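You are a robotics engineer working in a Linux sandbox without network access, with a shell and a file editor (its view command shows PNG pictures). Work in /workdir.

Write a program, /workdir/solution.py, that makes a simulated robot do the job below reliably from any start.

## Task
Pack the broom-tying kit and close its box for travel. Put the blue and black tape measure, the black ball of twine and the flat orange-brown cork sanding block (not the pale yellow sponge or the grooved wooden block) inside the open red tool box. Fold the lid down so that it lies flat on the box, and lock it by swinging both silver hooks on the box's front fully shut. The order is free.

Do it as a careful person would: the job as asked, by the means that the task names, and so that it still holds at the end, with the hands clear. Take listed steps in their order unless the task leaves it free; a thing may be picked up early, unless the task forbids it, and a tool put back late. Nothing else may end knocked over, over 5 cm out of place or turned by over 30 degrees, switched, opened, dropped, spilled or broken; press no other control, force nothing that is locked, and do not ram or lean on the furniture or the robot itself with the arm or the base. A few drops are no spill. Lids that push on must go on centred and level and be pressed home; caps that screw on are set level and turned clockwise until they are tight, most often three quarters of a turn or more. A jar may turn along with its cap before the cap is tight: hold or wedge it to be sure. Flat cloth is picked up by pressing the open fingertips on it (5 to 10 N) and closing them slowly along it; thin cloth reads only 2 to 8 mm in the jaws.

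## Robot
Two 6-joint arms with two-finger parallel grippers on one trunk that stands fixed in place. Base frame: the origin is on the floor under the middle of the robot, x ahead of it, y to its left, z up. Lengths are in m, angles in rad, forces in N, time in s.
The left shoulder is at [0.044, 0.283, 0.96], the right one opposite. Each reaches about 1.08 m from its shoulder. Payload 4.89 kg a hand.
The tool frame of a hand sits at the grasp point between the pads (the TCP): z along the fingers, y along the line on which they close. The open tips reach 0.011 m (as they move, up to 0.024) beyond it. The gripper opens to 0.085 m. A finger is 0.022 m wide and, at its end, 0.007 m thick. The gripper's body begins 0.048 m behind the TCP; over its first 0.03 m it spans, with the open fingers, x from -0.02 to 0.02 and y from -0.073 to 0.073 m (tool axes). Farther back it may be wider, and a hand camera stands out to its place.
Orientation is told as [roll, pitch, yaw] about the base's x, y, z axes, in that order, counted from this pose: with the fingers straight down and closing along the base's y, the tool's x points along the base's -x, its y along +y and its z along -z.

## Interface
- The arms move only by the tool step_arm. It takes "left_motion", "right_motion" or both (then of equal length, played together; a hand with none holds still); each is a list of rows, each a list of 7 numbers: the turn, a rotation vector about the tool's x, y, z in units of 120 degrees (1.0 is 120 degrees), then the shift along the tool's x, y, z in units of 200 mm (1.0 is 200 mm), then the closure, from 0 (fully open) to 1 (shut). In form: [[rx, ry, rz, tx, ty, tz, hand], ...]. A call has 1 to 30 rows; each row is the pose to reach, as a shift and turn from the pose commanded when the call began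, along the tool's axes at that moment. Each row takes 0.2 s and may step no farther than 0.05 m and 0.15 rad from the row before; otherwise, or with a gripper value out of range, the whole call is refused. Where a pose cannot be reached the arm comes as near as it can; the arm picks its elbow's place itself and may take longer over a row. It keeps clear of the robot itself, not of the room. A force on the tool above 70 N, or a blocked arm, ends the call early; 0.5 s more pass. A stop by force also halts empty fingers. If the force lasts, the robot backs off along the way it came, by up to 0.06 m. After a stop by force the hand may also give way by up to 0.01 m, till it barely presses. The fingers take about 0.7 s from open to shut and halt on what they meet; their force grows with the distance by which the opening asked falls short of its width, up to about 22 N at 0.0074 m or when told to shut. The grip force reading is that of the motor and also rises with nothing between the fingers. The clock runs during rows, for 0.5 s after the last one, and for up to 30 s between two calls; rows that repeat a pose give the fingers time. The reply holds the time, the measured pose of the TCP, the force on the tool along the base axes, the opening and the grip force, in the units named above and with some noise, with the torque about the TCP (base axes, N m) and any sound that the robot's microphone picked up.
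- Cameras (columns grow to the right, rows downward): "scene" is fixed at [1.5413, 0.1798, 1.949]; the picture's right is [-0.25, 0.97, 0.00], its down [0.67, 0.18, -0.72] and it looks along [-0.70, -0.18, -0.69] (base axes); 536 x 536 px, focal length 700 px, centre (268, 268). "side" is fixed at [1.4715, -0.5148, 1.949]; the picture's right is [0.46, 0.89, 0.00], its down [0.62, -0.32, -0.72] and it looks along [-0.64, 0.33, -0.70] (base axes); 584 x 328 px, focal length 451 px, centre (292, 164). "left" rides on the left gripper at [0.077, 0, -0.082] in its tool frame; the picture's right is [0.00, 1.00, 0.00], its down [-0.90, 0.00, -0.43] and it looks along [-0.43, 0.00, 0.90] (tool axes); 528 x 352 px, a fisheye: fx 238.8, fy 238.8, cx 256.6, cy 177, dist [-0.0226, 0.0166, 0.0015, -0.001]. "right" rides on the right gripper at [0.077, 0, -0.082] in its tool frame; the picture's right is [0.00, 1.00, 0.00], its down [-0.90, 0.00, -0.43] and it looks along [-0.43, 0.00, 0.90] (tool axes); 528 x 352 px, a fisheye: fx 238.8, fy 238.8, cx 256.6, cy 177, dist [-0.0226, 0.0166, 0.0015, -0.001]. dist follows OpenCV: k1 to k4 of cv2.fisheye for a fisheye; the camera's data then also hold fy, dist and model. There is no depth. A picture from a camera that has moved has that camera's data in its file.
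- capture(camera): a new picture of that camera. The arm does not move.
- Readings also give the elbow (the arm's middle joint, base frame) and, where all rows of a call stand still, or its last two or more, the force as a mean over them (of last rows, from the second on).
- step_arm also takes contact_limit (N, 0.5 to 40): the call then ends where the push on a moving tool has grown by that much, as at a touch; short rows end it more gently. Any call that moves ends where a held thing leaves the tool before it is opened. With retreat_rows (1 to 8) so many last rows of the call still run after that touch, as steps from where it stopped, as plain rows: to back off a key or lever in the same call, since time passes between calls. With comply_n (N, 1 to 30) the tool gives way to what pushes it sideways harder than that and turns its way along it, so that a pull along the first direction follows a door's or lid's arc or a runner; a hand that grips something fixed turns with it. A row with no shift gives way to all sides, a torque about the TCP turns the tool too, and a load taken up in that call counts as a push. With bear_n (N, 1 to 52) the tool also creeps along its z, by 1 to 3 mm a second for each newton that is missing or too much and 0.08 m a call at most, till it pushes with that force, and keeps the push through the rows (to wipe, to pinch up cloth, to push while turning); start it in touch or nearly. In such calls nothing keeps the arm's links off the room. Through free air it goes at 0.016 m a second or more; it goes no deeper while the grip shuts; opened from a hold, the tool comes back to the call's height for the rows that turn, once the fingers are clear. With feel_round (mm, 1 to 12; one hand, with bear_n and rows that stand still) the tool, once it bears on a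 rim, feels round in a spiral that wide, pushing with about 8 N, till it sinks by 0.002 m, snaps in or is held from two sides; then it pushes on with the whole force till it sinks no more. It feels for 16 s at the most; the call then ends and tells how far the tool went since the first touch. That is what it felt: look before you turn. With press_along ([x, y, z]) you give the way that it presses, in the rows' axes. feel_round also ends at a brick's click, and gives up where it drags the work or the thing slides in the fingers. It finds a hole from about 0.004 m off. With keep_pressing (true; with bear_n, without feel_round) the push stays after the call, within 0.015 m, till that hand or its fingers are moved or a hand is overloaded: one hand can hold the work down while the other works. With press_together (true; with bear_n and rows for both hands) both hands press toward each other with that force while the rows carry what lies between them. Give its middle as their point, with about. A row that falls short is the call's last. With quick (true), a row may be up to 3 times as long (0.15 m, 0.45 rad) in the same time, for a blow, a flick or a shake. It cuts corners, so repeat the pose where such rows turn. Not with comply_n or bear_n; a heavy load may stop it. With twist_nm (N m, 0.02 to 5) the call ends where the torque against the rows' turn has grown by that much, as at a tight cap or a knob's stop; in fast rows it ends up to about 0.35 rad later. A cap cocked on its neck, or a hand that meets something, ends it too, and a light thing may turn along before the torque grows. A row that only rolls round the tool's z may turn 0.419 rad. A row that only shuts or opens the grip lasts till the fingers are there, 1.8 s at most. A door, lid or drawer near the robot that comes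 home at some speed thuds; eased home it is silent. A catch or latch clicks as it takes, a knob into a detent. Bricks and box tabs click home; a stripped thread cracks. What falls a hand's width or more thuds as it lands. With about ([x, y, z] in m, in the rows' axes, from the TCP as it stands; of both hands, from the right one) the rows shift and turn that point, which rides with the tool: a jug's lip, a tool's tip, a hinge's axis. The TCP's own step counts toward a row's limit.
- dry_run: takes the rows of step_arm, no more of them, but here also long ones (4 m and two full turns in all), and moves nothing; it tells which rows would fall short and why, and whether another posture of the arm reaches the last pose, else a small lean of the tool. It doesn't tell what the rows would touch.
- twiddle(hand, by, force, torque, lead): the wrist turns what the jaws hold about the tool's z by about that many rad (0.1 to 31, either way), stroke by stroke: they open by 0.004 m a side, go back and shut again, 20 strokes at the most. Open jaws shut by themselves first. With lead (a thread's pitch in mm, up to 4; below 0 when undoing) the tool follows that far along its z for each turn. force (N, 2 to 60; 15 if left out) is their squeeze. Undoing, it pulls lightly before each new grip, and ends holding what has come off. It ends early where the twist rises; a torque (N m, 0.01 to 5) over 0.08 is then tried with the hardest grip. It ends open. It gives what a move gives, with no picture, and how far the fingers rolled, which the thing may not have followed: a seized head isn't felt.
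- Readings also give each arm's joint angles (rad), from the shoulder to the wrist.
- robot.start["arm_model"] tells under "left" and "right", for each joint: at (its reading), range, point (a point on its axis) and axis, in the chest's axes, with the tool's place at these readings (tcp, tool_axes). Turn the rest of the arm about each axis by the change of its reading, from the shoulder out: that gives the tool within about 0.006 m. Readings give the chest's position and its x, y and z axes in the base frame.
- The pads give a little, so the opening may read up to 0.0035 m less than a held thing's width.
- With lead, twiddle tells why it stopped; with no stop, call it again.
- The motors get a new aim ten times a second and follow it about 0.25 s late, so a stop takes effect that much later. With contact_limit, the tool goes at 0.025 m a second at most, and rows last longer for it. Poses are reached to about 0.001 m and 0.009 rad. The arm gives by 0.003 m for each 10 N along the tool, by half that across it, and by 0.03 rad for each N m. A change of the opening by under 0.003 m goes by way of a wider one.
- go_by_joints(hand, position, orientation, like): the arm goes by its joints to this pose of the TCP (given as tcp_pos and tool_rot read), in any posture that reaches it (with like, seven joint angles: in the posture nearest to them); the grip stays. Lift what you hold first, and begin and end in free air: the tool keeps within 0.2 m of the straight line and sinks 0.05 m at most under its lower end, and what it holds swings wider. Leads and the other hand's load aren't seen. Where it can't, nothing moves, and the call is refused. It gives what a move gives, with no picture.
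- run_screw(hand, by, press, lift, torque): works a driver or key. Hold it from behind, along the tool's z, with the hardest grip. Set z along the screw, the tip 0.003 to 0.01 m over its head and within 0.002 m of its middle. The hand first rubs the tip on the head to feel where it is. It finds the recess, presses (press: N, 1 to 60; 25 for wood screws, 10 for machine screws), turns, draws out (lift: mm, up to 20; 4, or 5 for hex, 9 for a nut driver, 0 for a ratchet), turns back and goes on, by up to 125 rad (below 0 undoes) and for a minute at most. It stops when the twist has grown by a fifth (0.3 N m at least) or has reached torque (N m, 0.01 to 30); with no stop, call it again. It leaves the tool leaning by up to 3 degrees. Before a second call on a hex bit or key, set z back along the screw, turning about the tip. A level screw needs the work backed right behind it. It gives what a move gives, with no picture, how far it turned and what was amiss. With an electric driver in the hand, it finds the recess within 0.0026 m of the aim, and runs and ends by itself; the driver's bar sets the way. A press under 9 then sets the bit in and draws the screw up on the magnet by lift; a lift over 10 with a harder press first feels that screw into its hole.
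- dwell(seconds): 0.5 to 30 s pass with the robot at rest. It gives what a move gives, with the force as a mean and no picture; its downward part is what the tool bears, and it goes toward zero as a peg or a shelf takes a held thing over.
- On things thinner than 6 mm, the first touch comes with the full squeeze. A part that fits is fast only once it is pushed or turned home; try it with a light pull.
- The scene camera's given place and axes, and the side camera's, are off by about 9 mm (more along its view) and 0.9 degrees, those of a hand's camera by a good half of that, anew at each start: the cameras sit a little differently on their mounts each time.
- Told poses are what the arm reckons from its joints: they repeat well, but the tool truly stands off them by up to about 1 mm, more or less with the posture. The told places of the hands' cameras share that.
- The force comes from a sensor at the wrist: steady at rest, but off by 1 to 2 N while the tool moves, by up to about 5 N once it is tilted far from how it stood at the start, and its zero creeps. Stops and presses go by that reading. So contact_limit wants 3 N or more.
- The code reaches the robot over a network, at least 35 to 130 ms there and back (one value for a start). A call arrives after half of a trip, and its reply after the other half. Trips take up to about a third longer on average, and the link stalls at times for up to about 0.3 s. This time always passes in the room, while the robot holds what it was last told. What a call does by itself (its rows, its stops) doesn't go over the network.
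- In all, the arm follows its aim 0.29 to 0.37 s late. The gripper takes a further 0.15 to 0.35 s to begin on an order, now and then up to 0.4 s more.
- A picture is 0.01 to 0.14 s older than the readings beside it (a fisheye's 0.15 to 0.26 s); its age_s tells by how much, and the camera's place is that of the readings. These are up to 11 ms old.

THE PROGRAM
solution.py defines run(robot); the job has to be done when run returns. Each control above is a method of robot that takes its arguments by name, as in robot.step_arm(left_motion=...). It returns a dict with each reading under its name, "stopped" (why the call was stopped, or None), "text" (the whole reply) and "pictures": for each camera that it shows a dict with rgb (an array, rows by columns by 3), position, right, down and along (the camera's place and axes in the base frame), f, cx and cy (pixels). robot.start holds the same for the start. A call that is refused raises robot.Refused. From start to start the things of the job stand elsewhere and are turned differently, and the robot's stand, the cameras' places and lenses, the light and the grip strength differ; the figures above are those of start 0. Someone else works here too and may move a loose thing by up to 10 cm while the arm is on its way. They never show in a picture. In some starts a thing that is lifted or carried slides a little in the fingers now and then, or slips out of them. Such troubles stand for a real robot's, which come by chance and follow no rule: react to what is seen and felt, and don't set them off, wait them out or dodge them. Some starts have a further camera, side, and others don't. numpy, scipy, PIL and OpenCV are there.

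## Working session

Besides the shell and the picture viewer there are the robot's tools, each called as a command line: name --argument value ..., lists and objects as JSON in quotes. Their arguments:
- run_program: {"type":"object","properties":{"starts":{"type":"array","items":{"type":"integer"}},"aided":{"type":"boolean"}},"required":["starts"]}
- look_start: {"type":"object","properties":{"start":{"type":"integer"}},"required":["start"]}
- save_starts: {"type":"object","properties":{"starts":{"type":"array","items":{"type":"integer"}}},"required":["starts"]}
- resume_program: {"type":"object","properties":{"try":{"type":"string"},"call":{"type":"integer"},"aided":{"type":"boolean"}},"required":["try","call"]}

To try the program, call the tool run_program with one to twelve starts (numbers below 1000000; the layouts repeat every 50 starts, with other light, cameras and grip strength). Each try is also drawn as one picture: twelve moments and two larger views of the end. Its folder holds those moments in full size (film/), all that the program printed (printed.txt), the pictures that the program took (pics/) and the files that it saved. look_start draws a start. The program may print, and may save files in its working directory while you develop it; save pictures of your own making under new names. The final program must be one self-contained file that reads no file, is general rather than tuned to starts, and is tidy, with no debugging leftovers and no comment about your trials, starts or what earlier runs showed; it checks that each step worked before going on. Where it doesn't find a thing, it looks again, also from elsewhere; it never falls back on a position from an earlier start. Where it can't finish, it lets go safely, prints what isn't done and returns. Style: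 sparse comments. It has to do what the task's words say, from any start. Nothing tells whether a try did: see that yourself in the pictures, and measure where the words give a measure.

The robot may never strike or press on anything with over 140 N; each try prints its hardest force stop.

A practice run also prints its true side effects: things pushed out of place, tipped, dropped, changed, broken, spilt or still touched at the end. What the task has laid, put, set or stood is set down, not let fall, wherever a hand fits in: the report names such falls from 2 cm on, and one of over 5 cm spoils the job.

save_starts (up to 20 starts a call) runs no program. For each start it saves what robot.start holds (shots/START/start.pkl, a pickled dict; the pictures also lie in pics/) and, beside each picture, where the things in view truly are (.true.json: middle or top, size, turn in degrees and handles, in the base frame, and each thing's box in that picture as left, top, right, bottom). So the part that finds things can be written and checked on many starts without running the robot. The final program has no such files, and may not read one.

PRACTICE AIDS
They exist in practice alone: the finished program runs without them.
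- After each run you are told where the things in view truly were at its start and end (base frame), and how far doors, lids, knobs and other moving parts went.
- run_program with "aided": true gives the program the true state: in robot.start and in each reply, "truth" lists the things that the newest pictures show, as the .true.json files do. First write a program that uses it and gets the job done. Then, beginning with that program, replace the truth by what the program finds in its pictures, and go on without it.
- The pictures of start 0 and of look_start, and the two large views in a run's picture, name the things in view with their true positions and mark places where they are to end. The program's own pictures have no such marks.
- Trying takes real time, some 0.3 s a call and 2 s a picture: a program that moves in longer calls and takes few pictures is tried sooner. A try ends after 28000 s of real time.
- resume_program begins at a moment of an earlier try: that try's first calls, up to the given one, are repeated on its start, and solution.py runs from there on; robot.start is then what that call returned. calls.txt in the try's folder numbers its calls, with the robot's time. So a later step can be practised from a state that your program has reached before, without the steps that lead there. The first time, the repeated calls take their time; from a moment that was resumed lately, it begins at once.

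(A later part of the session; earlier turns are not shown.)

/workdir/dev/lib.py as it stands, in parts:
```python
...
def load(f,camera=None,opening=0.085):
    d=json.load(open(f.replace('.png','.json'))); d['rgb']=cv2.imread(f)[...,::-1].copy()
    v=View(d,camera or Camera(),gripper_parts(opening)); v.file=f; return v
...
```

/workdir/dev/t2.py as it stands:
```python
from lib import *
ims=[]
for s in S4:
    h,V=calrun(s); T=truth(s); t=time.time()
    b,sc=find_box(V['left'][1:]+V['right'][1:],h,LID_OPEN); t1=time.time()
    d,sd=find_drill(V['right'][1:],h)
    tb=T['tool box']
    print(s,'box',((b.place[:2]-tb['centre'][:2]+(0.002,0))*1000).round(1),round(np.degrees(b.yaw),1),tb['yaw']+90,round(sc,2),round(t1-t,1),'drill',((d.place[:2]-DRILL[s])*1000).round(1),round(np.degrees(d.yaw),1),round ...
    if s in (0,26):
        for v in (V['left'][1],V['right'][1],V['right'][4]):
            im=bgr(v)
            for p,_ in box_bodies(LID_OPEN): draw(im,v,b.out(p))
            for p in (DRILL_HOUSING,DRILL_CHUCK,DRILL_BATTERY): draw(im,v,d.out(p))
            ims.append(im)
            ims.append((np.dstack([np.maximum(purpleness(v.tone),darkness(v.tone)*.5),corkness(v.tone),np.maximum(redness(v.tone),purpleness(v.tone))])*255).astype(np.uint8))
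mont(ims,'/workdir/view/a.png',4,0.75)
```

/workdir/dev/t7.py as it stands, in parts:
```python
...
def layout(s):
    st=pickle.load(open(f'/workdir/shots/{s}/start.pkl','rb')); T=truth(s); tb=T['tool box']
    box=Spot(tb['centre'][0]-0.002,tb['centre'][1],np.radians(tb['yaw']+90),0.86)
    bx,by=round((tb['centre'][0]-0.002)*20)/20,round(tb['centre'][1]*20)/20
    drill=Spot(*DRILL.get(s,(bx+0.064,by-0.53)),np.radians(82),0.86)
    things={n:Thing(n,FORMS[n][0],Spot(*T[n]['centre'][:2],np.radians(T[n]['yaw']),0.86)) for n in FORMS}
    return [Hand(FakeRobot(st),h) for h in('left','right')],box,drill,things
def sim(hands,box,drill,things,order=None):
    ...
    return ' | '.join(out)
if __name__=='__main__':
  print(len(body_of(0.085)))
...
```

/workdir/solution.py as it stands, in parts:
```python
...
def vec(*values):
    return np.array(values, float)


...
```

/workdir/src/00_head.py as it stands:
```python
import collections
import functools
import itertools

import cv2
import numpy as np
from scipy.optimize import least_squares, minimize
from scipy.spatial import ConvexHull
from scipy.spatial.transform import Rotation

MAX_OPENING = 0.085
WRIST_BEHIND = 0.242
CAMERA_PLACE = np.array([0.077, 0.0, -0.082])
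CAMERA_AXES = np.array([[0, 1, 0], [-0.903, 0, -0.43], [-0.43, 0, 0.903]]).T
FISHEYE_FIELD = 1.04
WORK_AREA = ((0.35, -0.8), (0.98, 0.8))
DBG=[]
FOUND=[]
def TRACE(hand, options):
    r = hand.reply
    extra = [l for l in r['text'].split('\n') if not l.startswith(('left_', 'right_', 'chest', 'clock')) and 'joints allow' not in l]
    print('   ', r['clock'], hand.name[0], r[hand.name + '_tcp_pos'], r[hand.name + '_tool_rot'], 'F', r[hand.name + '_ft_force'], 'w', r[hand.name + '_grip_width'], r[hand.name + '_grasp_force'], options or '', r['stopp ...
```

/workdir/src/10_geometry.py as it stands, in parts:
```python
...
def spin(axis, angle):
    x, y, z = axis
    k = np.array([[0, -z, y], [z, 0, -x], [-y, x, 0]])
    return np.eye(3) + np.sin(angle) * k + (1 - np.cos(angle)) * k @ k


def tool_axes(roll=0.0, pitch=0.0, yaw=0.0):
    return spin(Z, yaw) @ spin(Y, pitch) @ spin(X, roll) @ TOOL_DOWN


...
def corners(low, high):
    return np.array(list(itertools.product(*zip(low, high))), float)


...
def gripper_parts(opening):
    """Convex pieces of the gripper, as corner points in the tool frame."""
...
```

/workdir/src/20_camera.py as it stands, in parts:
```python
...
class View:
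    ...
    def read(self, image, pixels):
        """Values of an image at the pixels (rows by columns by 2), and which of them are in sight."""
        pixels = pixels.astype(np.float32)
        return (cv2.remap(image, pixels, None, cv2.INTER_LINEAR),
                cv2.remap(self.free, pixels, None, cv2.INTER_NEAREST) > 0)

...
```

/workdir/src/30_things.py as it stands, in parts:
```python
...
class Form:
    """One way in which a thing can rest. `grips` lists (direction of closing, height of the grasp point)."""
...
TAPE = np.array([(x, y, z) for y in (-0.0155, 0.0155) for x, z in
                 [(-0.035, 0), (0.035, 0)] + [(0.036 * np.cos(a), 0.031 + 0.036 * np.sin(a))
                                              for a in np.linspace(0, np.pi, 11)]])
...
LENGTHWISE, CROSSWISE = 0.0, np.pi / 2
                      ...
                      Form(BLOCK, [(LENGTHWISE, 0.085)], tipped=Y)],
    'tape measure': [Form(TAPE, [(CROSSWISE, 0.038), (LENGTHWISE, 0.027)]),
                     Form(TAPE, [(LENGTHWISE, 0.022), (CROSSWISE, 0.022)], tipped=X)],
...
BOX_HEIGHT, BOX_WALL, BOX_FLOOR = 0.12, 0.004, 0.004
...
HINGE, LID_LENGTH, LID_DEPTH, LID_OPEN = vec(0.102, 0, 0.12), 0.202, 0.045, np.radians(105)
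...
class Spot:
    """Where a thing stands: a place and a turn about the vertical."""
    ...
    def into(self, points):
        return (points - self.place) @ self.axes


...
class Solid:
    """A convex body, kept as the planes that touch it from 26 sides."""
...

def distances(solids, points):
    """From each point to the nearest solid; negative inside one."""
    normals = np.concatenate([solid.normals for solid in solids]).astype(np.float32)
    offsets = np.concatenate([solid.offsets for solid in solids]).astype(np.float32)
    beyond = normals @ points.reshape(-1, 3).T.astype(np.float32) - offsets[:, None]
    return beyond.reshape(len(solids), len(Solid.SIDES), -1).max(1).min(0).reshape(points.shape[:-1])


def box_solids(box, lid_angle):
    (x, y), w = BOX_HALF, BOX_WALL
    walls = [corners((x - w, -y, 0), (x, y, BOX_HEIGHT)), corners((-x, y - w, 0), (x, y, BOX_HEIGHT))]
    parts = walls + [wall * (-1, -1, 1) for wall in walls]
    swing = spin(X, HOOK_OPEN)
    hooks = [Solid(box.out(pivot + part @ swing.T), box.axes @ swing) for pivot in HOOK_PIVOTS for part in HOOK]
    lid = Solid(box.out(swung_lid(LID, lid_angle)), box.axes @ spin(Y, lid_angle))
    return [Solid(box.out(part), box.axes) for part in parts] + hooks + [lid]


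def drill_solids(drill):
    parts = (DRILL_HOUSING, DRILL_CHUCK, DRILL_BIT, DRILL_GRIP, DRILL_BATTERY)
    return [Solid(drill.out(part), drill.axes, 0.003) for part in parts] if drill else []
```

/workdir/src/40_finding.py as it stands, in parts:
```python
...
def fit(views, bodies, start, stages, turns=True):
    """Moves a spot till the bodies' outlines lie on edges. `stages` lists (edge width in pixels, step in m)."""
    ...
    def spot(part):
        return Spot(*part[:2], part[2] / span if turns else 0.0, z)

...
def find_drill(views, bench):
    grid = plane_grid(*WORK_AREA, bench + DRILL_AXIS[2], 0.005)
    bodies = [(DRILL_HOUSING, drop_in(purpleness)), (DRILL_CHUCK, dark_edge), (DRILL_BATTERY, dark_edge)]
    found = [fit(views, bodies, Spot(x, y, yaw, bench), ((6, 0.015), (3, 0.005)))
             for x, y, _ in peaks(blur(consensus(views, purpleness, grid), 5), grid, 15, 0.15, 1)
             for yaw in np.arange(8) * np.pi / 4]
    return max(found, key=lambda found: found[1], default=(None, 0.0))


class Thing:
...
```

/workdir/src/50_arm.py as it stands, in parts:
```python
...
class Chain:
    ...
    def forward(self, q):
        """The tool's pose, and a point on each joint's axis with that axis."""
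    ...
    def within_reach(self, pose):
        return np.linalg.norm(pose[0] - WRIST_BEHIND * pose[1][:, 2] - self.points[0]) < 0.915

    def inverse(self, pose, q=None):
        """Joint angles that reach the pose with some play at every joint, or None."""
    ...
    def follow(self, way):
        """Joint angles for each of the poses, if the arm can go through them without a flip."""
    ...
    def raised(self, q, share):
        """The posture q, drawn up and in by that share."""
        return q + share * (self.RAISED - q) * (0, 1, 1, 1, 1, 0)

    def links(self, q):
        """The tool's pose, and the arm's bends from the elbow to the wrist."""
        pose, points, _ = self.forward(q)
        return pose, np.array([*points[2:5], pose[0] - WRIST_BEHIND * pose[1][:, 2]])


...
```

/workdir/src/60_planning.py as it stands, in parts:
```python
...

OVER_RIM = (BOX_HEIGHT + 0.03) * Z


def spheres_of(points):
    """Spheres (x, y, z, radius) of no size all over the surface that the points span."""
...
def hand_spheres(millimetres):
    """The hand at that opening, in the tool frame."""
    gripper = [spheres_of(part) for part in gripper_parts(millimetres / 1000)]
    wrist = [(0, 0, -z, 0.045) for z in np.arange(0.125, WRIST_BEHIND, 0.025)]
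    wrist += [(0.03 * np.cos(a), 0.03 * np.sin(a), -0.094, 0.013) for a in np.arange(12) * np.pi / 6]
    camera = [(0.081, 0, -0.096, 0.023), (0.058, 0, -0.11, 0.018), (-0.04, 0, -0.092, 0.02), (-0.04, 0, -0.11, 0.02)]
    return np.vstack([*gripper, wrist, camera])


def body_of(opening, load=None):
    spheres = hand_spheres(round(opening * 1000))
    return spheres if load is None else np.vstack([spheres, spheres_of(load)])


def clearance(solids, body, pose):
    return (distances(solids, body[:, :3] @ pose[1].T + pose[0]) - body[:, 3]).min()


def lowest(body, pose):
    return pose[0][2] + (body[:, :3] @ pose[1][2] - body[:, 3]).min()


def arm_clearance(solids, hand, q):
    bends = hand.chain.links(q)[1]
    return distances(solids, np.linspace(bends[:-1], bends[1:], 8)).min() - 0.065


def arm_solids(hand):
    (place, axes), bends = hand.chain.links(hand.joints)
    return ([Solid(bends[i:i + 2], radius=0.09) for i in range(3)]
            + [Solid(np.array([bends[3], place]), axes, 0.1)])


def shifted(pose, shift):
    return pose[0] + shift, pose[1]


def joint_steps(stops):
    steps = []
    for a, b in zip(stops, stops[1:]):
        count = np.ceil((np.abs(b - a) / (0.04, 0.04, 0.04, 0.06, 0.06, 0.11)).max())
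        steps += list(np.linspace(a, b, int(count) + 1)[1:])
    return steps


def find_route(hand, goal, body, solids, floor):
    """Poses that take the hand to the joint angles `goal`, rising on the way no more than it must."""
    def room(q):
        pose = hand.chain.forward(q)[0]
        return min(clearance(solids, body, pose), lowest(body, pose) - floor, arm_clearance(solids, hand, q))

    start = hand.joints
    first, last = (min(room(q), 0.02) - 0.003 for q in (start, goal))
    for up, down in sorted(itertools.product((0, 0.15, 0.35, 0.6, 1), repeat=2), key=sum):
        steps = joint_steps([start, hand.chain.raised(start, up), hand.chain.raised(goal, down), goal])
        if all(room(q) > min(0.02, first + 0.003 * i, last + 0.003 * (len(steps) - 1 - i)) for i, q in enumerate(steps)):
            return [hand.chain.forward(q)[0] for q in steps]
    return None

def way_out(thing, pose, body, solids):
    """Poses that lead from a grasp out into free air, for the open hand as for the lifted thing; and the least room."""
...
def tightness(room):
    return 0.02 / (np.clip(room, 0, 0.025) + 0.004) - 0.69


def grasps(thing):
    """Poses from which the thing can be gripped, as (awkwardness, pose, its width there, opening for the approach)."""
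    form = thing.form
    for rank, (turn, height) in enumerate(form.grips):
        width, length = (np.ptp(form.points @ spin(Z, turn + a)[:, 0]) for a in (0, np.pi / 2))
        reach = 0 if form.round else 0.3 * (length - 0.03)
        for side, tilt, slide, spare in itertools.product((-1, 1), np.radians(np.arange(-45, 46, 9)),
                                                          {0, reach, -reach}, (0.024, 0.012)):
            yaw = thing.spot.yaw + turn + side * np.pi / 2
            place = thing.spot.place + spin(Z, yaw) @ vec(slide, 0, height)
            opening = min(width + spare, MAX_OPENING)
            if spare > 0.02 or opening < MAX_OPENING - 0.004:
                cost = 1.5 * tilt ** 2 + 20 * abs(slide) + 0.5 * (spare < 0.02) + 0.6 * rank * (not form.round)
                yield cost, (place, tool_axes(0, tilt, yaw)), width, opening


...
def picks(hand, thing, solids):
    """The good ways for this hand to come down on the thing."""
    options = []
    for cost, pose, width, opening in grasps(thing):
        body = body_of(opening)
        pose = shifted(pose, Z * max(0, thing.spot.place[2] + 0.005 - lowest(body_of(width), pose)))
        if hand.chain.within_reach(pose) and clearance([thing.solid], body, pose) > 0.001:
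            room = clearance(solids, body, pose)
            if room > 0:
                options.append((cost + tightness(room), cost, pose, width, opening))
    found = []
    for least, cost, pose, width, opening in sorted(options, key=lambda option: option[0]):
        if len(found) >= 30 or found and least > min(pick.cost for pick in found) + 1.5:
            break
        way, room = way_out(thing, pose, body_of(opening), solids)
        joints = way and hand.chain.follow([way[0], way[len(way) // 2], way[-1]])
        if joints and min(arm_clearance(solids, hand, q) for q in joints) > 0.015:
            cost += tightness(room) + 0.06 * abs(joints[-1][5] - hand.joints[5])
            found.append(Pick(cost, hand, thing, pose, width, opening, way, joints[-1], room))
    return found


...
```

```bash
cd /workdir; python3 - <<'EOF'
p='/workdir/src/60_planning.py'; s=open(p).read()
a=s.index('    gripper = [spheres_of'); b=s.index('def body_of')
s=s[:a]+'''    camera = corners((0.064, -0.016, -0.114), (0.097, 0.016, -0.078))
    bracket = corners((0.03, -0.016, -0.122), (0.085, 0.016, -0.103))
    socket = corners((-0.052, -0.016, -0.118), (-0.03, 0.016, -0.08))
    base = rod(0.082, 0.11, 0.041) @ spin(Y, np.pi / 2).T
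    wrist = [(0, 0, -z, 0.042) for z in np.arange(0.12, WRIST_BEHIND, 0.02)]
    parts = gripper_parts(millimetres / 1000) + [camera, bracket, socket, base]
    return np.vstack([spheres_of(part) for part in parts] + [wrist])


'''+s[b:]
s=s.replace('''    return distances(solids, np.linspace(bends[:-1], bends[1:], 8)).min() - 0.065
''','''    housings = np.linspace(1.2 * bends[1:3] - 0.2 * bends[2:], 1.2 * bends[2:] - 0.2 * bends[1:3], 9)
    return distances(solids, np.vstack([*housings, np.linspace(bends[0], bends[1], 14)])).min() - 0.047
''')
s=s.replace('''        if joints and min(arm_clearance(solids, hand, q) for q in joints) > 0.015:
            cost += tightness(room) + 0.06''','''        room = min(room, *(arm_clearance(solids, hand, q) - 0.003 for q in joints)) if joints else 0
        if room > 0:
            cost += tightness(room) + 0.06''')
s=s.replace("np.radians(np.arange(-45, 46, 9))","np.radians([0, 7, -7, 14, -14, 21, -21, 30, -30, 42, -42])")
open(p,'w').write(s)
p='/workdir/src/40_finding.py'; s=open(p).read()
s=s.replace('''    return max(found, key=lambda found: found[1], default=(None, 0.0))
''','''    drill, score = max(found, key=lambda found: found[1], default=(None, 0.0))
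    return fit(views, bodies, drill, ((2, 0.004), (1.5, 0.002))) if score > 0.25 else (None, 0.0)
''')
open(p,'w').write(s)
EOF
cd dev; export OMP_NUM_THREADS=1 OPENBLAS_NUM_THREADS=1; (python3 t7.py 0 5 19 21 23 14 > /tmp/a.txt &  python3 t7.py 30 32 35 37 31 25 > /tmp/b.txt; wait); cat /tmp/a.txt /tmp/b.txt; python3 t2.py | cut -d' ' -f1,8-
```

```text
519
0 ball r w73 t7 r84/23 @0,-2 | tape l w31 t-7 r33/27 @0,10 | sand r w62 t30 r5/7 @-2,-12 15.3
5 ball r w73 t-7 r62/21 @0,2 | tape l w31 t21 r14/23 @-3,12 | sand r w62 t7 r9/21 @0,-10 24.5
19 sand l w62 t0 r25/27 @0,10 | ball r w73 t-7 r26/22 @0,-2 | tape r w72 t21 r1/15 @0,-14 34.8
21 ball r w73 t-7 r99/21 @0,8 | tape r w31 t7 r27/24 @0,-2 | sand l w62 t-30 r1/6 @-2,-12 30.2
23 ball r w73 t-7 r39/21 @0,2 | sand r w62 t14 r11/21 @0,-10 | tape r w31 t-21 r7/13 @0,12 46.6
14 ball l w73 t0 r36/23 @0,10 | sand l w62 t0 r36/27 @0,-4 | tape l w31 t-21 r22/5 @5,-12 32.9
519
30 ball l w72 t0 r49/23 @0,10 | sand l w62 t14 r21/27 @0,-4 | tape r w72 t-30 r9/16 @0,-14 46.7
32 ball l w73 t-7 r99/22 @2,10 | sand l w62 t7 r32/23 @0,-2 | tape l w72 t7 r6/15 @-2,-10 29.6
35 ball l w73 t0 r45/23 @0,10 | sand l w62 t-7 r45/23 @0,-2 | tape l w72 t-7 r12/22 @0,-12 26.6
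37 ball l w73 t0 r85/23 @0,10 | sand r w62 t-7 r24/24 @0,-4 | tape r w31 t14 r10/12 @-2,-14 63.1
31 ball r w73 t-7 r89/22 @0,2 | tape l w31 t0 r99/24 @0,12 | sand r w62 t0 r18/23 @0,-10 37.6
25 sand l w62 t0 r52/27 @0,10 | ball l w73 t-21 r12/23 @0,-2 | tape r w31 t-7 r27/21 @2,-12 29.6
0 0.3 1.2 drill [ 4.4 -0.3] 79.6 0.4 2.1
1 1.4 drill [ 2.  -0.1] 79.2 0.43 2.1
5 1.5 drill [ 4.  -2.8] 81.5 0.37 2.1
14 1.3 drill [6.  0.6] 81.2 0.37 2.0
19 1.2 drill [ 2.8 -3. ] 81.1 0.33 1.7
22 1.3 drill [5.6 0.1] 81.8 0.32 1.9
26 0.32 1.2 drill [ 1.7 -2.8] 81.8 0.34 1.8
29 1.2 drill [ 4.  -1.3] 85.6 0.37 1.7
32 0.27 1.3 drill [4.2 1.3] 82.6 0.31 1.9
38 1.5 drill [ 1.3 -1.8] 81.5 0.35 2.1
```

```bash
cd /workdir; python3 - <<'EOF'
p='/workdir/src/30_things.py'; s=open(p).read()
a=s.index('def distances'); b=s.index('def box_solids')
s=s[:a]+'''class Obstacles:
    def __init__(self, solids):
        self.planes = np.float32([np.c_[solid.normals, -solid.offsets] for solid in solids]).reshape(-1, 4)

    def distances(self, points):
        """From each point to the nearest solid; negative inside one."""
        flat = np.ones((4, points.size // 3), np.float32)
        flat[:3] = points.reshape(-1, 3).T
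        return (self.planes @ flat).reshape(-1, len(Solid.SIDES), flat.shape[1]).max(1).min(0).reshape(points.shape[:-1])

    def clearance(self, spheres, pose):
        return (self.distances(spheres[:, :3] @ pose[1].T + pose[0]) - spheres[:, 3]).min()


'''+s[b:]
s=s.replace("Form(TAPE, [(CROSSWISE, 0.038), (LENGTHWISE, 0.027)])","Form(TAPE, [(CROSSWISE, 0.038), (CROSSWISE, 0.054), (LENGTHWISE, 0.027)])")
open(p,'w').write(s)
p='/workdir/src/40_finding.py'; s=open(p).read()
s=s.replace("distances(solids, ","obstacles.distances(").replace("solids","obstacles")
s=s.replace("    return fit(views, bodies, drill, ((2, 0.004), (1.5, 0.002))) if score > 0.25 else (None, 0.0)\n","    return (drill, score) if score > 0.25 else (None, 0.0)\n")
open(p,'w').write(s)
p='/workdir/src/60_planning.py'; s=open(p).read()
head=s[:s.index('def clearance')]
open(p,'w').write(head+'''def lowest(body, pose):
    return pose[0][2] + (body[:, :3] @ pose[1][2] - body[:, 3]).min()


def shifted(pose, shift):
    return pose[0] + shift, pose[1]


def arm_clearance(obstacles, hand, q):
    bends = hand.chain.links(q)[1]
    housings = np.linspace(1.2 * bends[1:3] - 0.2 * bends[2:], 1.2 * bends[2:] - 0.2 * bends[1:3], 9)
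    return obstacles.distances(np.vstack([*housings, np.linspace(bends[0], bends[1], 14)])).min() - 0.048


def arm_solids(hand):
    (place, axes), bends = hand.chain.links(hand.joints)
    return [Solid(bends[i:i + 2], radius=0.09) for i in range(3)] + [Solid(np.array([bends[3], place]), axes, 0.1)]


def joint_steps(stops):
    steps = []
    for a, b in zip(stops, stops[1:]):
        count = np.ceil((np.abs(b - a) / (0.04, 0.04, 0.04, 0.06, 0.06, 0.11)).max())
        steps += list(np.linspace(a, b, int(count) + 1)[1:])
    return steps


def find_route(hand, goal, body, obstacles, floor):
    """Poses that take the hand to the joint angles `goal`, rising on the way no more than it must."""
    def room(q):
        pose = hand.chain.forward(q)[0]
        return min(obstacles.clearance(body, pose), lowest(body, pose) - floor, arm_clearance(obstacles, hand, q))

    start = hand.joints
    first, last = (min(room(q), 0.02) - 0.004 for q in (start, goal))
    for up, down in sorted(itertools.product((0, 0.15, 0.35, 0.6, 1), repeat=2), key=sum):
        steps = joint_steps([start, hand.chain.raised(start, up), hand.chain.raised(goal, down), goal])
        if all(room(q) > min(0.02, first + 0.002 * i, last + 0.002 * (len(steps) - 1 - i)) for i, q in enumerate(steps)):
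            return [hand.chain.forward(q)[0] for q in steps]
    return None


def tightness(room):
    return 0.02 / (np.clip(room, -0.002, 0.025) + 0.004) - 0.02 / 0.029


class Grasp:
    """A way to grip a thing. The jaws turn the thing by `skew` as they shut."""

    def __init__(self, thing, direction, height, side, tilt, slide, skew, spare):
        form, yaw = thing.form, thing.spot.yaw + direction + skew + side * np.pi / 2
        self.thing, self.tilt = thing, tilt
        self.width = np.ptp(form.points @ spin(Z, direction)[:, 0])
        self.opening = min(self.width / np.cos(skew) + 0.035 * abs(np.tan(skew)) + spare, MAX_OPENING)
        place = thing.spot.place + spin(Z, yaw - skew) @ vec(slide, 0, height)
        pose = place, tool_axes(0, tilt, yaw)
        self.pose = shifted(pose, Z * max(0, thing.spot.place[2] + 0.005 - lowest(body_of(self.width), pose)))
        self.load = (thing.points - self.pose[0]) @ spin(Z, skew).T @ self.pose[1]
        self.way_out, self.room = None, 0.0

    def find_way_out(self, obstacles):
        """Poses that lead from here out into free air, for the open hand as for the lifted thing."""
        body, cargo, itself = body_of(self.opening), spheres_of(self.load), Obstacles([self.thing.solid])
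        beside = min(itself.clearance(body, self.pose), 0.008) - 0.001
        around = min(obstacles.clearance(cargo, self.pose), 0.01) - 0.002
        above = self.thing.spot.place[2] + max(self.thing.form.size[2] + 0.025, 0.09)
        way, heading, closing = [self.pose], -self.pose[1][:, 2], self.pose[1][:, 1]
        directions = np.array([heading, Z] + [spin(Z, a) @ spin(closing, lean) @ Z
                                              for lean in (0.5, 1.1) for a in np.arange(8) * np.pi / 4])
        while len(way) < 20:
            options = []
            for direction in directions[np.argsort(-directions @ (heading + Z))]:
                ahead = shifted(way[-1], 0.015 * direction)
                if itself.clearance(body, ahead) > beside:
                    room, load_room = obstacles.clearance(body, ahead), obstacles.clearance(cargo, ahead)
                    if room > 0 and load_room > around:
                        worth = min(room, 0.025) + 0.3 * min(load_room, 0.025) + 0.005 * direction @ (heading + Z)
                        options.append((worth, room, load_room, ahead, direction))
                        if min(room, load_room) > 0.022:
                            break
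            if not options:
                return
            _, room, load_room, ahead, heading = max(options, key=lambda option: option[0])
            way.append(ahead)
            self.room = min(self.room, room)
            if min(room, load_room) > 0.022 and lowest(body, ahead) > above:
                self.way_out = way
                return


def grasp_choices(thing):
    """Yields (awkwardness, arguments of Grasp)."""
    form = thing.form
    for rank, (direction, height) in enumerate(form.grips):
        reach = 0 if form.round else 0.3 * (np.ptp(form.points @ spin(Z, direction)[:, 1]) - 0.03)
        width = np.ptp(form.points @ spin(Z, direction)[:, 0])
        skews = [0] + [a for a in (0.22, -0.22, 0.45, -0.45) if width < 0.075 - 0.05 * abs(a) and not form.round]
        spares = [0.024] + [0.012] * int(width < 0.068)
        for side, tilt, slide, skew, spare in itertools.product((-1, 1), TILTS, {0, reach, -reach}, skews, spares):
            cost = 1.5 * tilt ** 2 + 20 * abs(slide) + 3 * abs(skew) + 0.5 * (spare < 0.02)
            yield cost + 0.3 * rank * (not form.round), (thing, direction, height, side, tilt, slide, skew, spare)


def plan_place(hand, grasp, box, obstacles, left_to_pack):
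    """The cost and the pose of the best place in the box for the gripped thing, standing as it stood."""
    fingers, cargo = body_of(min(grasp.width + RELEASE, MAX_OPENING)), spheres_of(grasp.load)
    options = []
    for yaw in box.yaw + np.arange(16) * np.pi / 8:
        axes = tool_axes(0, grasp.tilt, yaw)
        points = grasp.load @ axes.T
        foot = vec(*(points.min(0) + points.max(0))[:2] / 2, points[:, 2].min())
        for x, y in itertools.product(np.arange(-0.045, 0.05, 0.015), np.arange(-0.14, 0.15, 0.02)):
            pose = box.out(vec(x, y, BOX_FLOOR)) - foot, axes
            if hand.chain.within_reach(shifted(pose, OVER_RIM)):
                # Room is kept free on the side where the other things come from.
                crowding = 3 * left_to_pack * max(0.06 - box.into(points + pose[0])[:, 1].min(), 0)
                options.append((crowding + 0.3 * abs(y) + abs(x), pose))
    best = np.inf, None
    for cost, pose in sorted(options, key=lambda option: option[0]):
        if cost > best[0]:
            break
        room = obstacles.clearance(cargo, pose) - 0.004
        if room > 0.002 and cost + tightness(room) < best[0]:
            room = min(room, obstacles.clearance(fingers, pose))
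            if room > 0.002 and cost + tightness(room) < best[0]:
                joints = hand.chain.follow([pose, shifted(pose, OVER_RIM)])
                if joints and min(arm_clearance(obstacles, hand, q) for q in joints) > 0.015:
                    best = cost + tightness(room), pose
    return best


def plan_pick(hands, thing, obstacles, place_cost):
    """The cost, the hand and the grasp that suit best. Each choice is looked into only while it may yet win."""
    def closer_looks(cost, choice, hand):
        grasp = grasps[choice] = grasps.get(choice) or Grasp(*choice)
        body = body_of(grasp.opening)
        if not hand.chain.within_reach(grasp.pose) or itself.clearance(body, grasp.pose) < 0.001:
            return
        if not grasp.way_out:
            grasp.room = obstacles.clearance(body, grasp.pose)
        if grasp.room < 0:
            return
        yield cost + tightness(grasp.room), None
        q = hand.chain.inverse(grasp.pose)
        if q is None or arm_clearance(obstacles, hand, q) < 0:
            return
        cost += 0.06 * abs(q[5] - hand.joints[5]) + 0.4 * (hand is not hands[0])
        yield cost + tightness(min(grasp.room, arm_clearance(obstacles, hand, q))), None
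        if not grasp.way_out:
            grasp.find_way_out(obstacles)
        joints = grasp.way_out and hand.chain.follow(grasp.way_out[::-2])
        room = min(grasp.room, *(arm_clearance(obstacles, hand, q) for q in [q] + joints)) if joints else -1
        if room > 0:
            cost += tightness(room)
            yield cost, None
            yield cost + place_cost(hand, grasp), (hand, grasp)

    itself, grasps, order = Obstacles([thing.solid]), {}, itertools.count()
    queue = sorted((cost, next(order), None, closer_looks(cost, choice, hand))
                   for cost, choice in grasp_choices(thing) for hand in hands)
    while queue and queue[0][0] < np.inf:
        cost, _, result, looks = heapq.heappop(queue)
        if result:
            return (cost, *result)
        for cost, result in itertools.islice(looks, 1):
            heapq.heappush(queue, (cost, next(order), result, looks))
    return np.inf, None, None
''')
s=open(p).read()
s=s.replace("OVER_RIM = (BOX_HEIGHT + 0.03) * Z\n","OVER_RIM = (BOX_HEIGHT + 0.03) * Z\nRELEASE = 0.014\nTILTS = np.radians([0, 7, -7, 14, -14, 21, -21, 30, -30, 42, -42])\n")
open(p,'w').write(s)
p='/workdir/src/00_head.py'; s=open(p).read()
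s=s.replace("import itertools\n","import heapq\nimport itertools\n")
open(p,'w').write(s)
p='/workdir/dev/t7.py'; s=open(p).read()
a=s.index('def sim');b=s.index('if __name__')
s=s[:a].replace("for h in('left','right')","for h in('right','left')")+'''def sim(hands,box,drill,things):
    out=[];left=list(things); fixed=box_solids(box,LID_OPEN)+drill_solids(drill)
    obs=lambda n:Obstacles(fixed+[t.solid for k,t in things.items() if k!=n])
    def hindered(n):
        c1=min(plan_pick(hands,things[n],obs(n),lambda *a:0)[0],20); c0=min(plan_pick(hands,things[n],Obstacles(fixed),lambda *a:0)[0],20)
        return c1-1.2*c0
    while left:
        n=min(left,key=hindered) if len(left)>1 else left[0]; left.remove(n); O=obs(n); cache={}
        def pc(hand,g):
            k=hand.name,round(g.width,2),g.tilt
            if k not in cache: cache[k]=plan_place(hand,g,box,O,len(left))[0]
            return cache[k]
        c,hand,g=plan_pick(hands,things[n],O,pc)
        if g is None: out.append(f'{n[:4]} FAIL'); things.pop(n); continue
        c2,pose=plan_place(hand,g,box,O,len(left))
        if pose is None: out.append(f'{n[:4]} NOPLACE'); things.pop(n); continue
        P=g.load@pose[1].T+pose[0]; things[n].solid=Solid(P,spin(Z,np.arctan2(pose[1][1,1],pose[1][0,1]))); m=box.into(P.mean(0))
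        r2=min(O.clearance(spheres_of(g.load),pose),O.clearance(body_of(g.width+RELEASE),pose))
        out.append(f"{n[:4]} {hand.name[0]} w{g.width*1000:.0f} t{np.degrees(g.tilt):.0f} r{min(g.room*1000,99):.0f}/{r2*1000:.0f} c{c:.1f} @{m[0]*100:.0f},{m[1]*100:.0f}")
    return ' | '.join(out)
'''+s[b:]
open(p,'w').write(s)
EOF
cd dev; export OMP_NUM_THREADS=1 OPENBLAS_NUM_THREADS=1; (python3 t7.py 0 5 19 21 23 14 1 2 > /tmp/a.txt &  python3 t7.py 30 32 35 37 31 25 22 29 > /tmp/b.txt; wait); cat /tmp/a.txt /tmp/b.txt
```

```text
519
0 sand r w62 t-21 r5/27 c2.4 @0,2 | tape r w31 t0 r59/29 c0.7 @-0,-10 | ball FAIL 10.8
5 sand r w62 t7 r9/17 c1.5 @-2,4 | tape r w31 t0 r31/31 c0.6 @-0,-6 | ball r w73 t-30 r99/13 c0.9 @2,14 5.9
19 tape r w31 t0 r8/31 c2.3 @-0,4 | ball r w73 t21 r35/20 c0.6 @-0,14 | sand r w62 t0 r25/27 c0.1 @0,-8 7.1
21 sand l w62 t42 r3/27 c4.9 @0,10 | tape r w31 t0 r27/29 c0.4 @0,-2 | ball r w73 t0 r99/21 c0.1 @-0,-12 4.3
23 tape r w31 t-30 r9/31 c1.6 @0,10 | sand r w62 t21 r14/27 c1.0 @-0,-2 | ball r w73 t-14 r43/18 c0.5 @-0,-14 6.1
14 sand l w62 t0 r26/27 c0.6 @-0,10 | ball r w73 t14 r34/24 c0.6 @2,-4 | tape r w31 t-21 r22/14 c0.8 @3,-14 6.2
1 sand l w62 t0 r29/27 c0.6 @-0,10 | tape r w31 t14 r52/29 c0.4 @-0,-2 | ball r w73 t0 r86/21 c0.1 @0,-12 4.6
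2 tape r w31 t-14 r71/31 c0.1 @0,10 | sand r w62 t0 r26/27 c0.4 @-0,-2 | ball r w73 t-14 r99/18 c0.5 @0,-14 6.5
519
30 tape r w72 t-30 r9/22 c2.0 @0,8 | sand r w62 t-7 r18/27 c1.2 @0,-2 | ball r w73 t-14 r99/18 c0.5 @-0,-14 11.4
32 tape r w72 t7 r6/22 c2.2 @0,6 | sand r w62 t0 r67/27 c0.6 @0,-4 | ball r w73 t21 r99/20 c0.6 @0,14 9.8
35 tape r w72 t-7 r12/22 c1.5 @0,6 | sand r w62 t0 r34/27 c0.5 @0,-4 | ball r w73 t21 r31/19 c0.6 @0,14 10.1
37 tape r w31 t-21 r9/26 c1.1 @2,10 | sand r w62 t-7 r24/27 c0.6 @0,-4 | ball r w73 t-7 r88/9 c1.7 @0,-14 15.5
31 sand l w62 t0 r18/23 c1.3 @0,10 | tape r w31 t0 r99/29 c0.4 @-0,-2 | ball r w73 t0 r57/21 c0.1 @-0,-12 4.8
25 sand l w62 t0 r52/27 c0.6 @0,10 | ball r w73 t-14 r13/21 c1.1 @0,-2 | tape r w31 t-7 r22/28 c0.2 @0,-12 2.4
22 sand l w62 t0 r25/27 c0.6 @0,10 | tape r w31 t14 r81/29 c0.5 @0,-2 | ball r w73 t0 r35/21 c0.1 @0,-12 4.9
29 sand l w62 t0 r93/27 c0.5 @-0,10 | ball r w73 t-14 r21/21 c0.7 @0,-2 | tape r w31 t0 r36/24 c0.1 @0,-12 4.6
```

```bash
cd /workdir; python3 - <<'EOF'
p='/workdir/src/60_planning.py'; s=open(p).read()
s=s.replace('''                # Room is kept free on the side where the other things come from.
                crowding = 3 * left_to_pack * max(0.06 - box.into(points + pose[0])[:, 1].min(), 0)
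                options.append((crowding + 0.3 * abs(y) + abs(x), pose))''','''                free = box.into(points + pose[0])[:, 1].min() + BOX_HALF[1]
                crowding = 25 * max(keep_free - free, 0) + 2 * max(keep_free + 0.05 - free, 0) if keep_free else 0
                options.append((crowding + 0.3 * abs(y) + abs(x), pose))''')
s=s.replace('''obstacles, left_to_pack):
    """The cost and the pose of the best place in the box for the gripped thing, standing as it stood."""''','''obstacles, keep_free):
    """The cost and the pose of the best place in the box for the gripped thing, standing as it stood.
    A stretch `keep_free` long is left at the box's right end, which both arms reach, for what is still to come."""''')
open(p,'w').write(s)
p='/workdir/dev/t7.py'; s=open(p).read()
s=s.replace("O,len(left))","O,sum(things[k].form.size[:2].min()+0.05 for k in left))")
s=s[:s.index('if __name__')]+'''def jiggle(s,hands,box,drill,things):
    rng=np.random.default_rng(s); fixed=box_solids(box,LID_OPEN)+drill_solids(drill)+[Solid(box.out(BOX_BODY),box.axes)]
    for n,t in list(things.items()):
        for _ in range(50):
            a=rng.uniform(0,7); p=t.spot.place+rng.uniform(0.04,0.1)*vec(np.cos(a),np.sin(a),0); u=Thing(n,t.form,Spot(p[0],p[1],t.spot.yaw+rng.uniform(-.5,.5),0.86))
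            if Obstacles(fixed+[v.solid for k,v in things.items() if k!=n]).clearance(spheres_of(u.points),(np.zeros(3),np.eye(3)))>0.02 and p[0]>box.place[0]-0.24 and p[0]<box.place[0]+0.11: things[n]=u; break
if __name__=='__main__':
  for s in map(int,sys.argv[1:]):
    t=time.time(); L=layout(s%50)
    if s>=50: jiggle(s,*L)
    print(s,sim(*L),round(time.time()-t,1),flush=True)
'''
open(p,'w').write(s)
EOF
cd dev; export OMP_NUM_THREADS=1 OPENBLAS_NUM_THREADS=1; (python3 t7.py $(seq 0 39) > /tmp/a.txt &  python3 t7.py $(seq 50 89) > /tmp/b.txt; wait); cat /tmp/a.txt /tmp/b.txt | grep -E "FAIL|NOPL| r[0-9]/|/[0-9] |/1[01] "
```

```text
5 sand r w62 t7 r9/17 c1.3 @-2,4 | tape r w31 t14 r37/22 c0.4 @0,-6 | ball r w73 t-14 r99/18 c0.5 @-0,-14 6.5
6 sand r w62 t14 r41/27 c0.3 @0,6 | ball r w73 t0 r52/22 c0.1 @-0,-6 | tape r w31 t-21 r56/9 c1.1 @3,-14 12.3
19 tape l w31 t0 r8/31 c2.4 @-0,12 | ball r w73 t7 r26/23 c0.1 @0,-0 | sand r w62 t0 r25/21 c0.3 @0,-12 5.8
21 sand l w62 t42 r3/27 c4.8 @0,10 | tape r w31 t0 r27/29 c0.1 @0,-2 | ball r w73 t0 r99/21 c0.1 @-0,-12 4.1
23 tape r w31 t-30 r9/31 c1.6 @0,12 | sand r w62 t21 r14/27 c0.7 @-0,0 | ball r w73 t0 r36/21 c0.1 @-0,-12 2.8
30 tape r w72 t-30 r9/22 c2.0 @0,10 | sand r w62 t-7 r18/27 c0.9 @0,0 | ball r w73 t0 r96/21 c0.1 @0,-12 3.8
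31 sand r w62 t14 r8/27 c1.2 @0,6 | tape r w31 t14 r77/22 c0.3 @-0,-6 | ball r w73 t-14 r69/18 c0.5 @0,-14 6.7
32 tape r w72 t7 r6/22 c2.2 @0,6 | sand r w62 t7 r32/15 c0.6 @2,-4 | ball r w73 t-14 r99/18 c0.5 @-0,-14 7.8
37 tape r w31 t-21 r9/26 c1.2 @2,10 | sand r w62 t-7 r24/24 c0.3 @0,-2 | ball r w73 t-14 r93/18 c0.5 @0,-14 5.7
50 sand FAIL | tape r w31 t21 r26/31 c0.3 @0,2 | ball r w73 t0 r99/22 c0.1 @0,-8 4.9
55 sand r w62 t-21 r0/27 c4.8 @-0,8 | tape r w31 t7 r28/29 c0.2 @0,-4 | ball r w73 t-14 r47/18 c0.5 @0,-14 4.6
59 sand r w62 t14 r68/27 c0.2 @0,6 | ball r w73 t0 r41/22 c0.1 @-0,-6 | tape r w31 t-21 r68/9 c1.1 @3,-14 9.7
62 tape r w31 t7 r41/27 c0.2 @-0,8 | ball r w72 t0 r29/22 c0.1 @0,-4 | sand FAIL 12.1
74 ball r w73 t-21 r18/21 c0.6 @0,8 | tape r w31 t0 r47/28 c0.1 @-0,-2 | sand r w62 t7 r78/8 c1.0 @2,-12 5.0
75 sand r w62 t-30 r22/27 c0.6 @0,6 | ball r w73 t-30 r3/15 c2.9 @3,-6 | tape l w31 t-21 r17/11 c1.9 @-2,-14 4.1
81 sand r w62 t21 r6/27 c2.6 @0,10 | tape r w31 t0 r75/29 c0.1 @0,-2 | ball r w73 t0 r94/21 c0.1 @-0,-12 2.4
83 sand r w62 t7 r30/27 c0.2 @0,6 | ball r w72 t0 r24/22 c0.2 @0,-6 | tape r w31 t21 r62/11 c1.1 @-3,-14 9.4
85 ball r w73 t-14 r23/21 c0.3 @0,8 | tape r w31 t-14 r15/28 c0.5 @-0,-2 | sand r w62 t0 r20/7 c1.3 @2,-12 5.4
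89 sand r w62 t-30 r20/27 c0.7 @0,6 | ball r w73 t-7 r62/21 c0.2 @-0,-6 | tape r w31 t-7 r23/11 c1.2 @-5,-14 7.3
```

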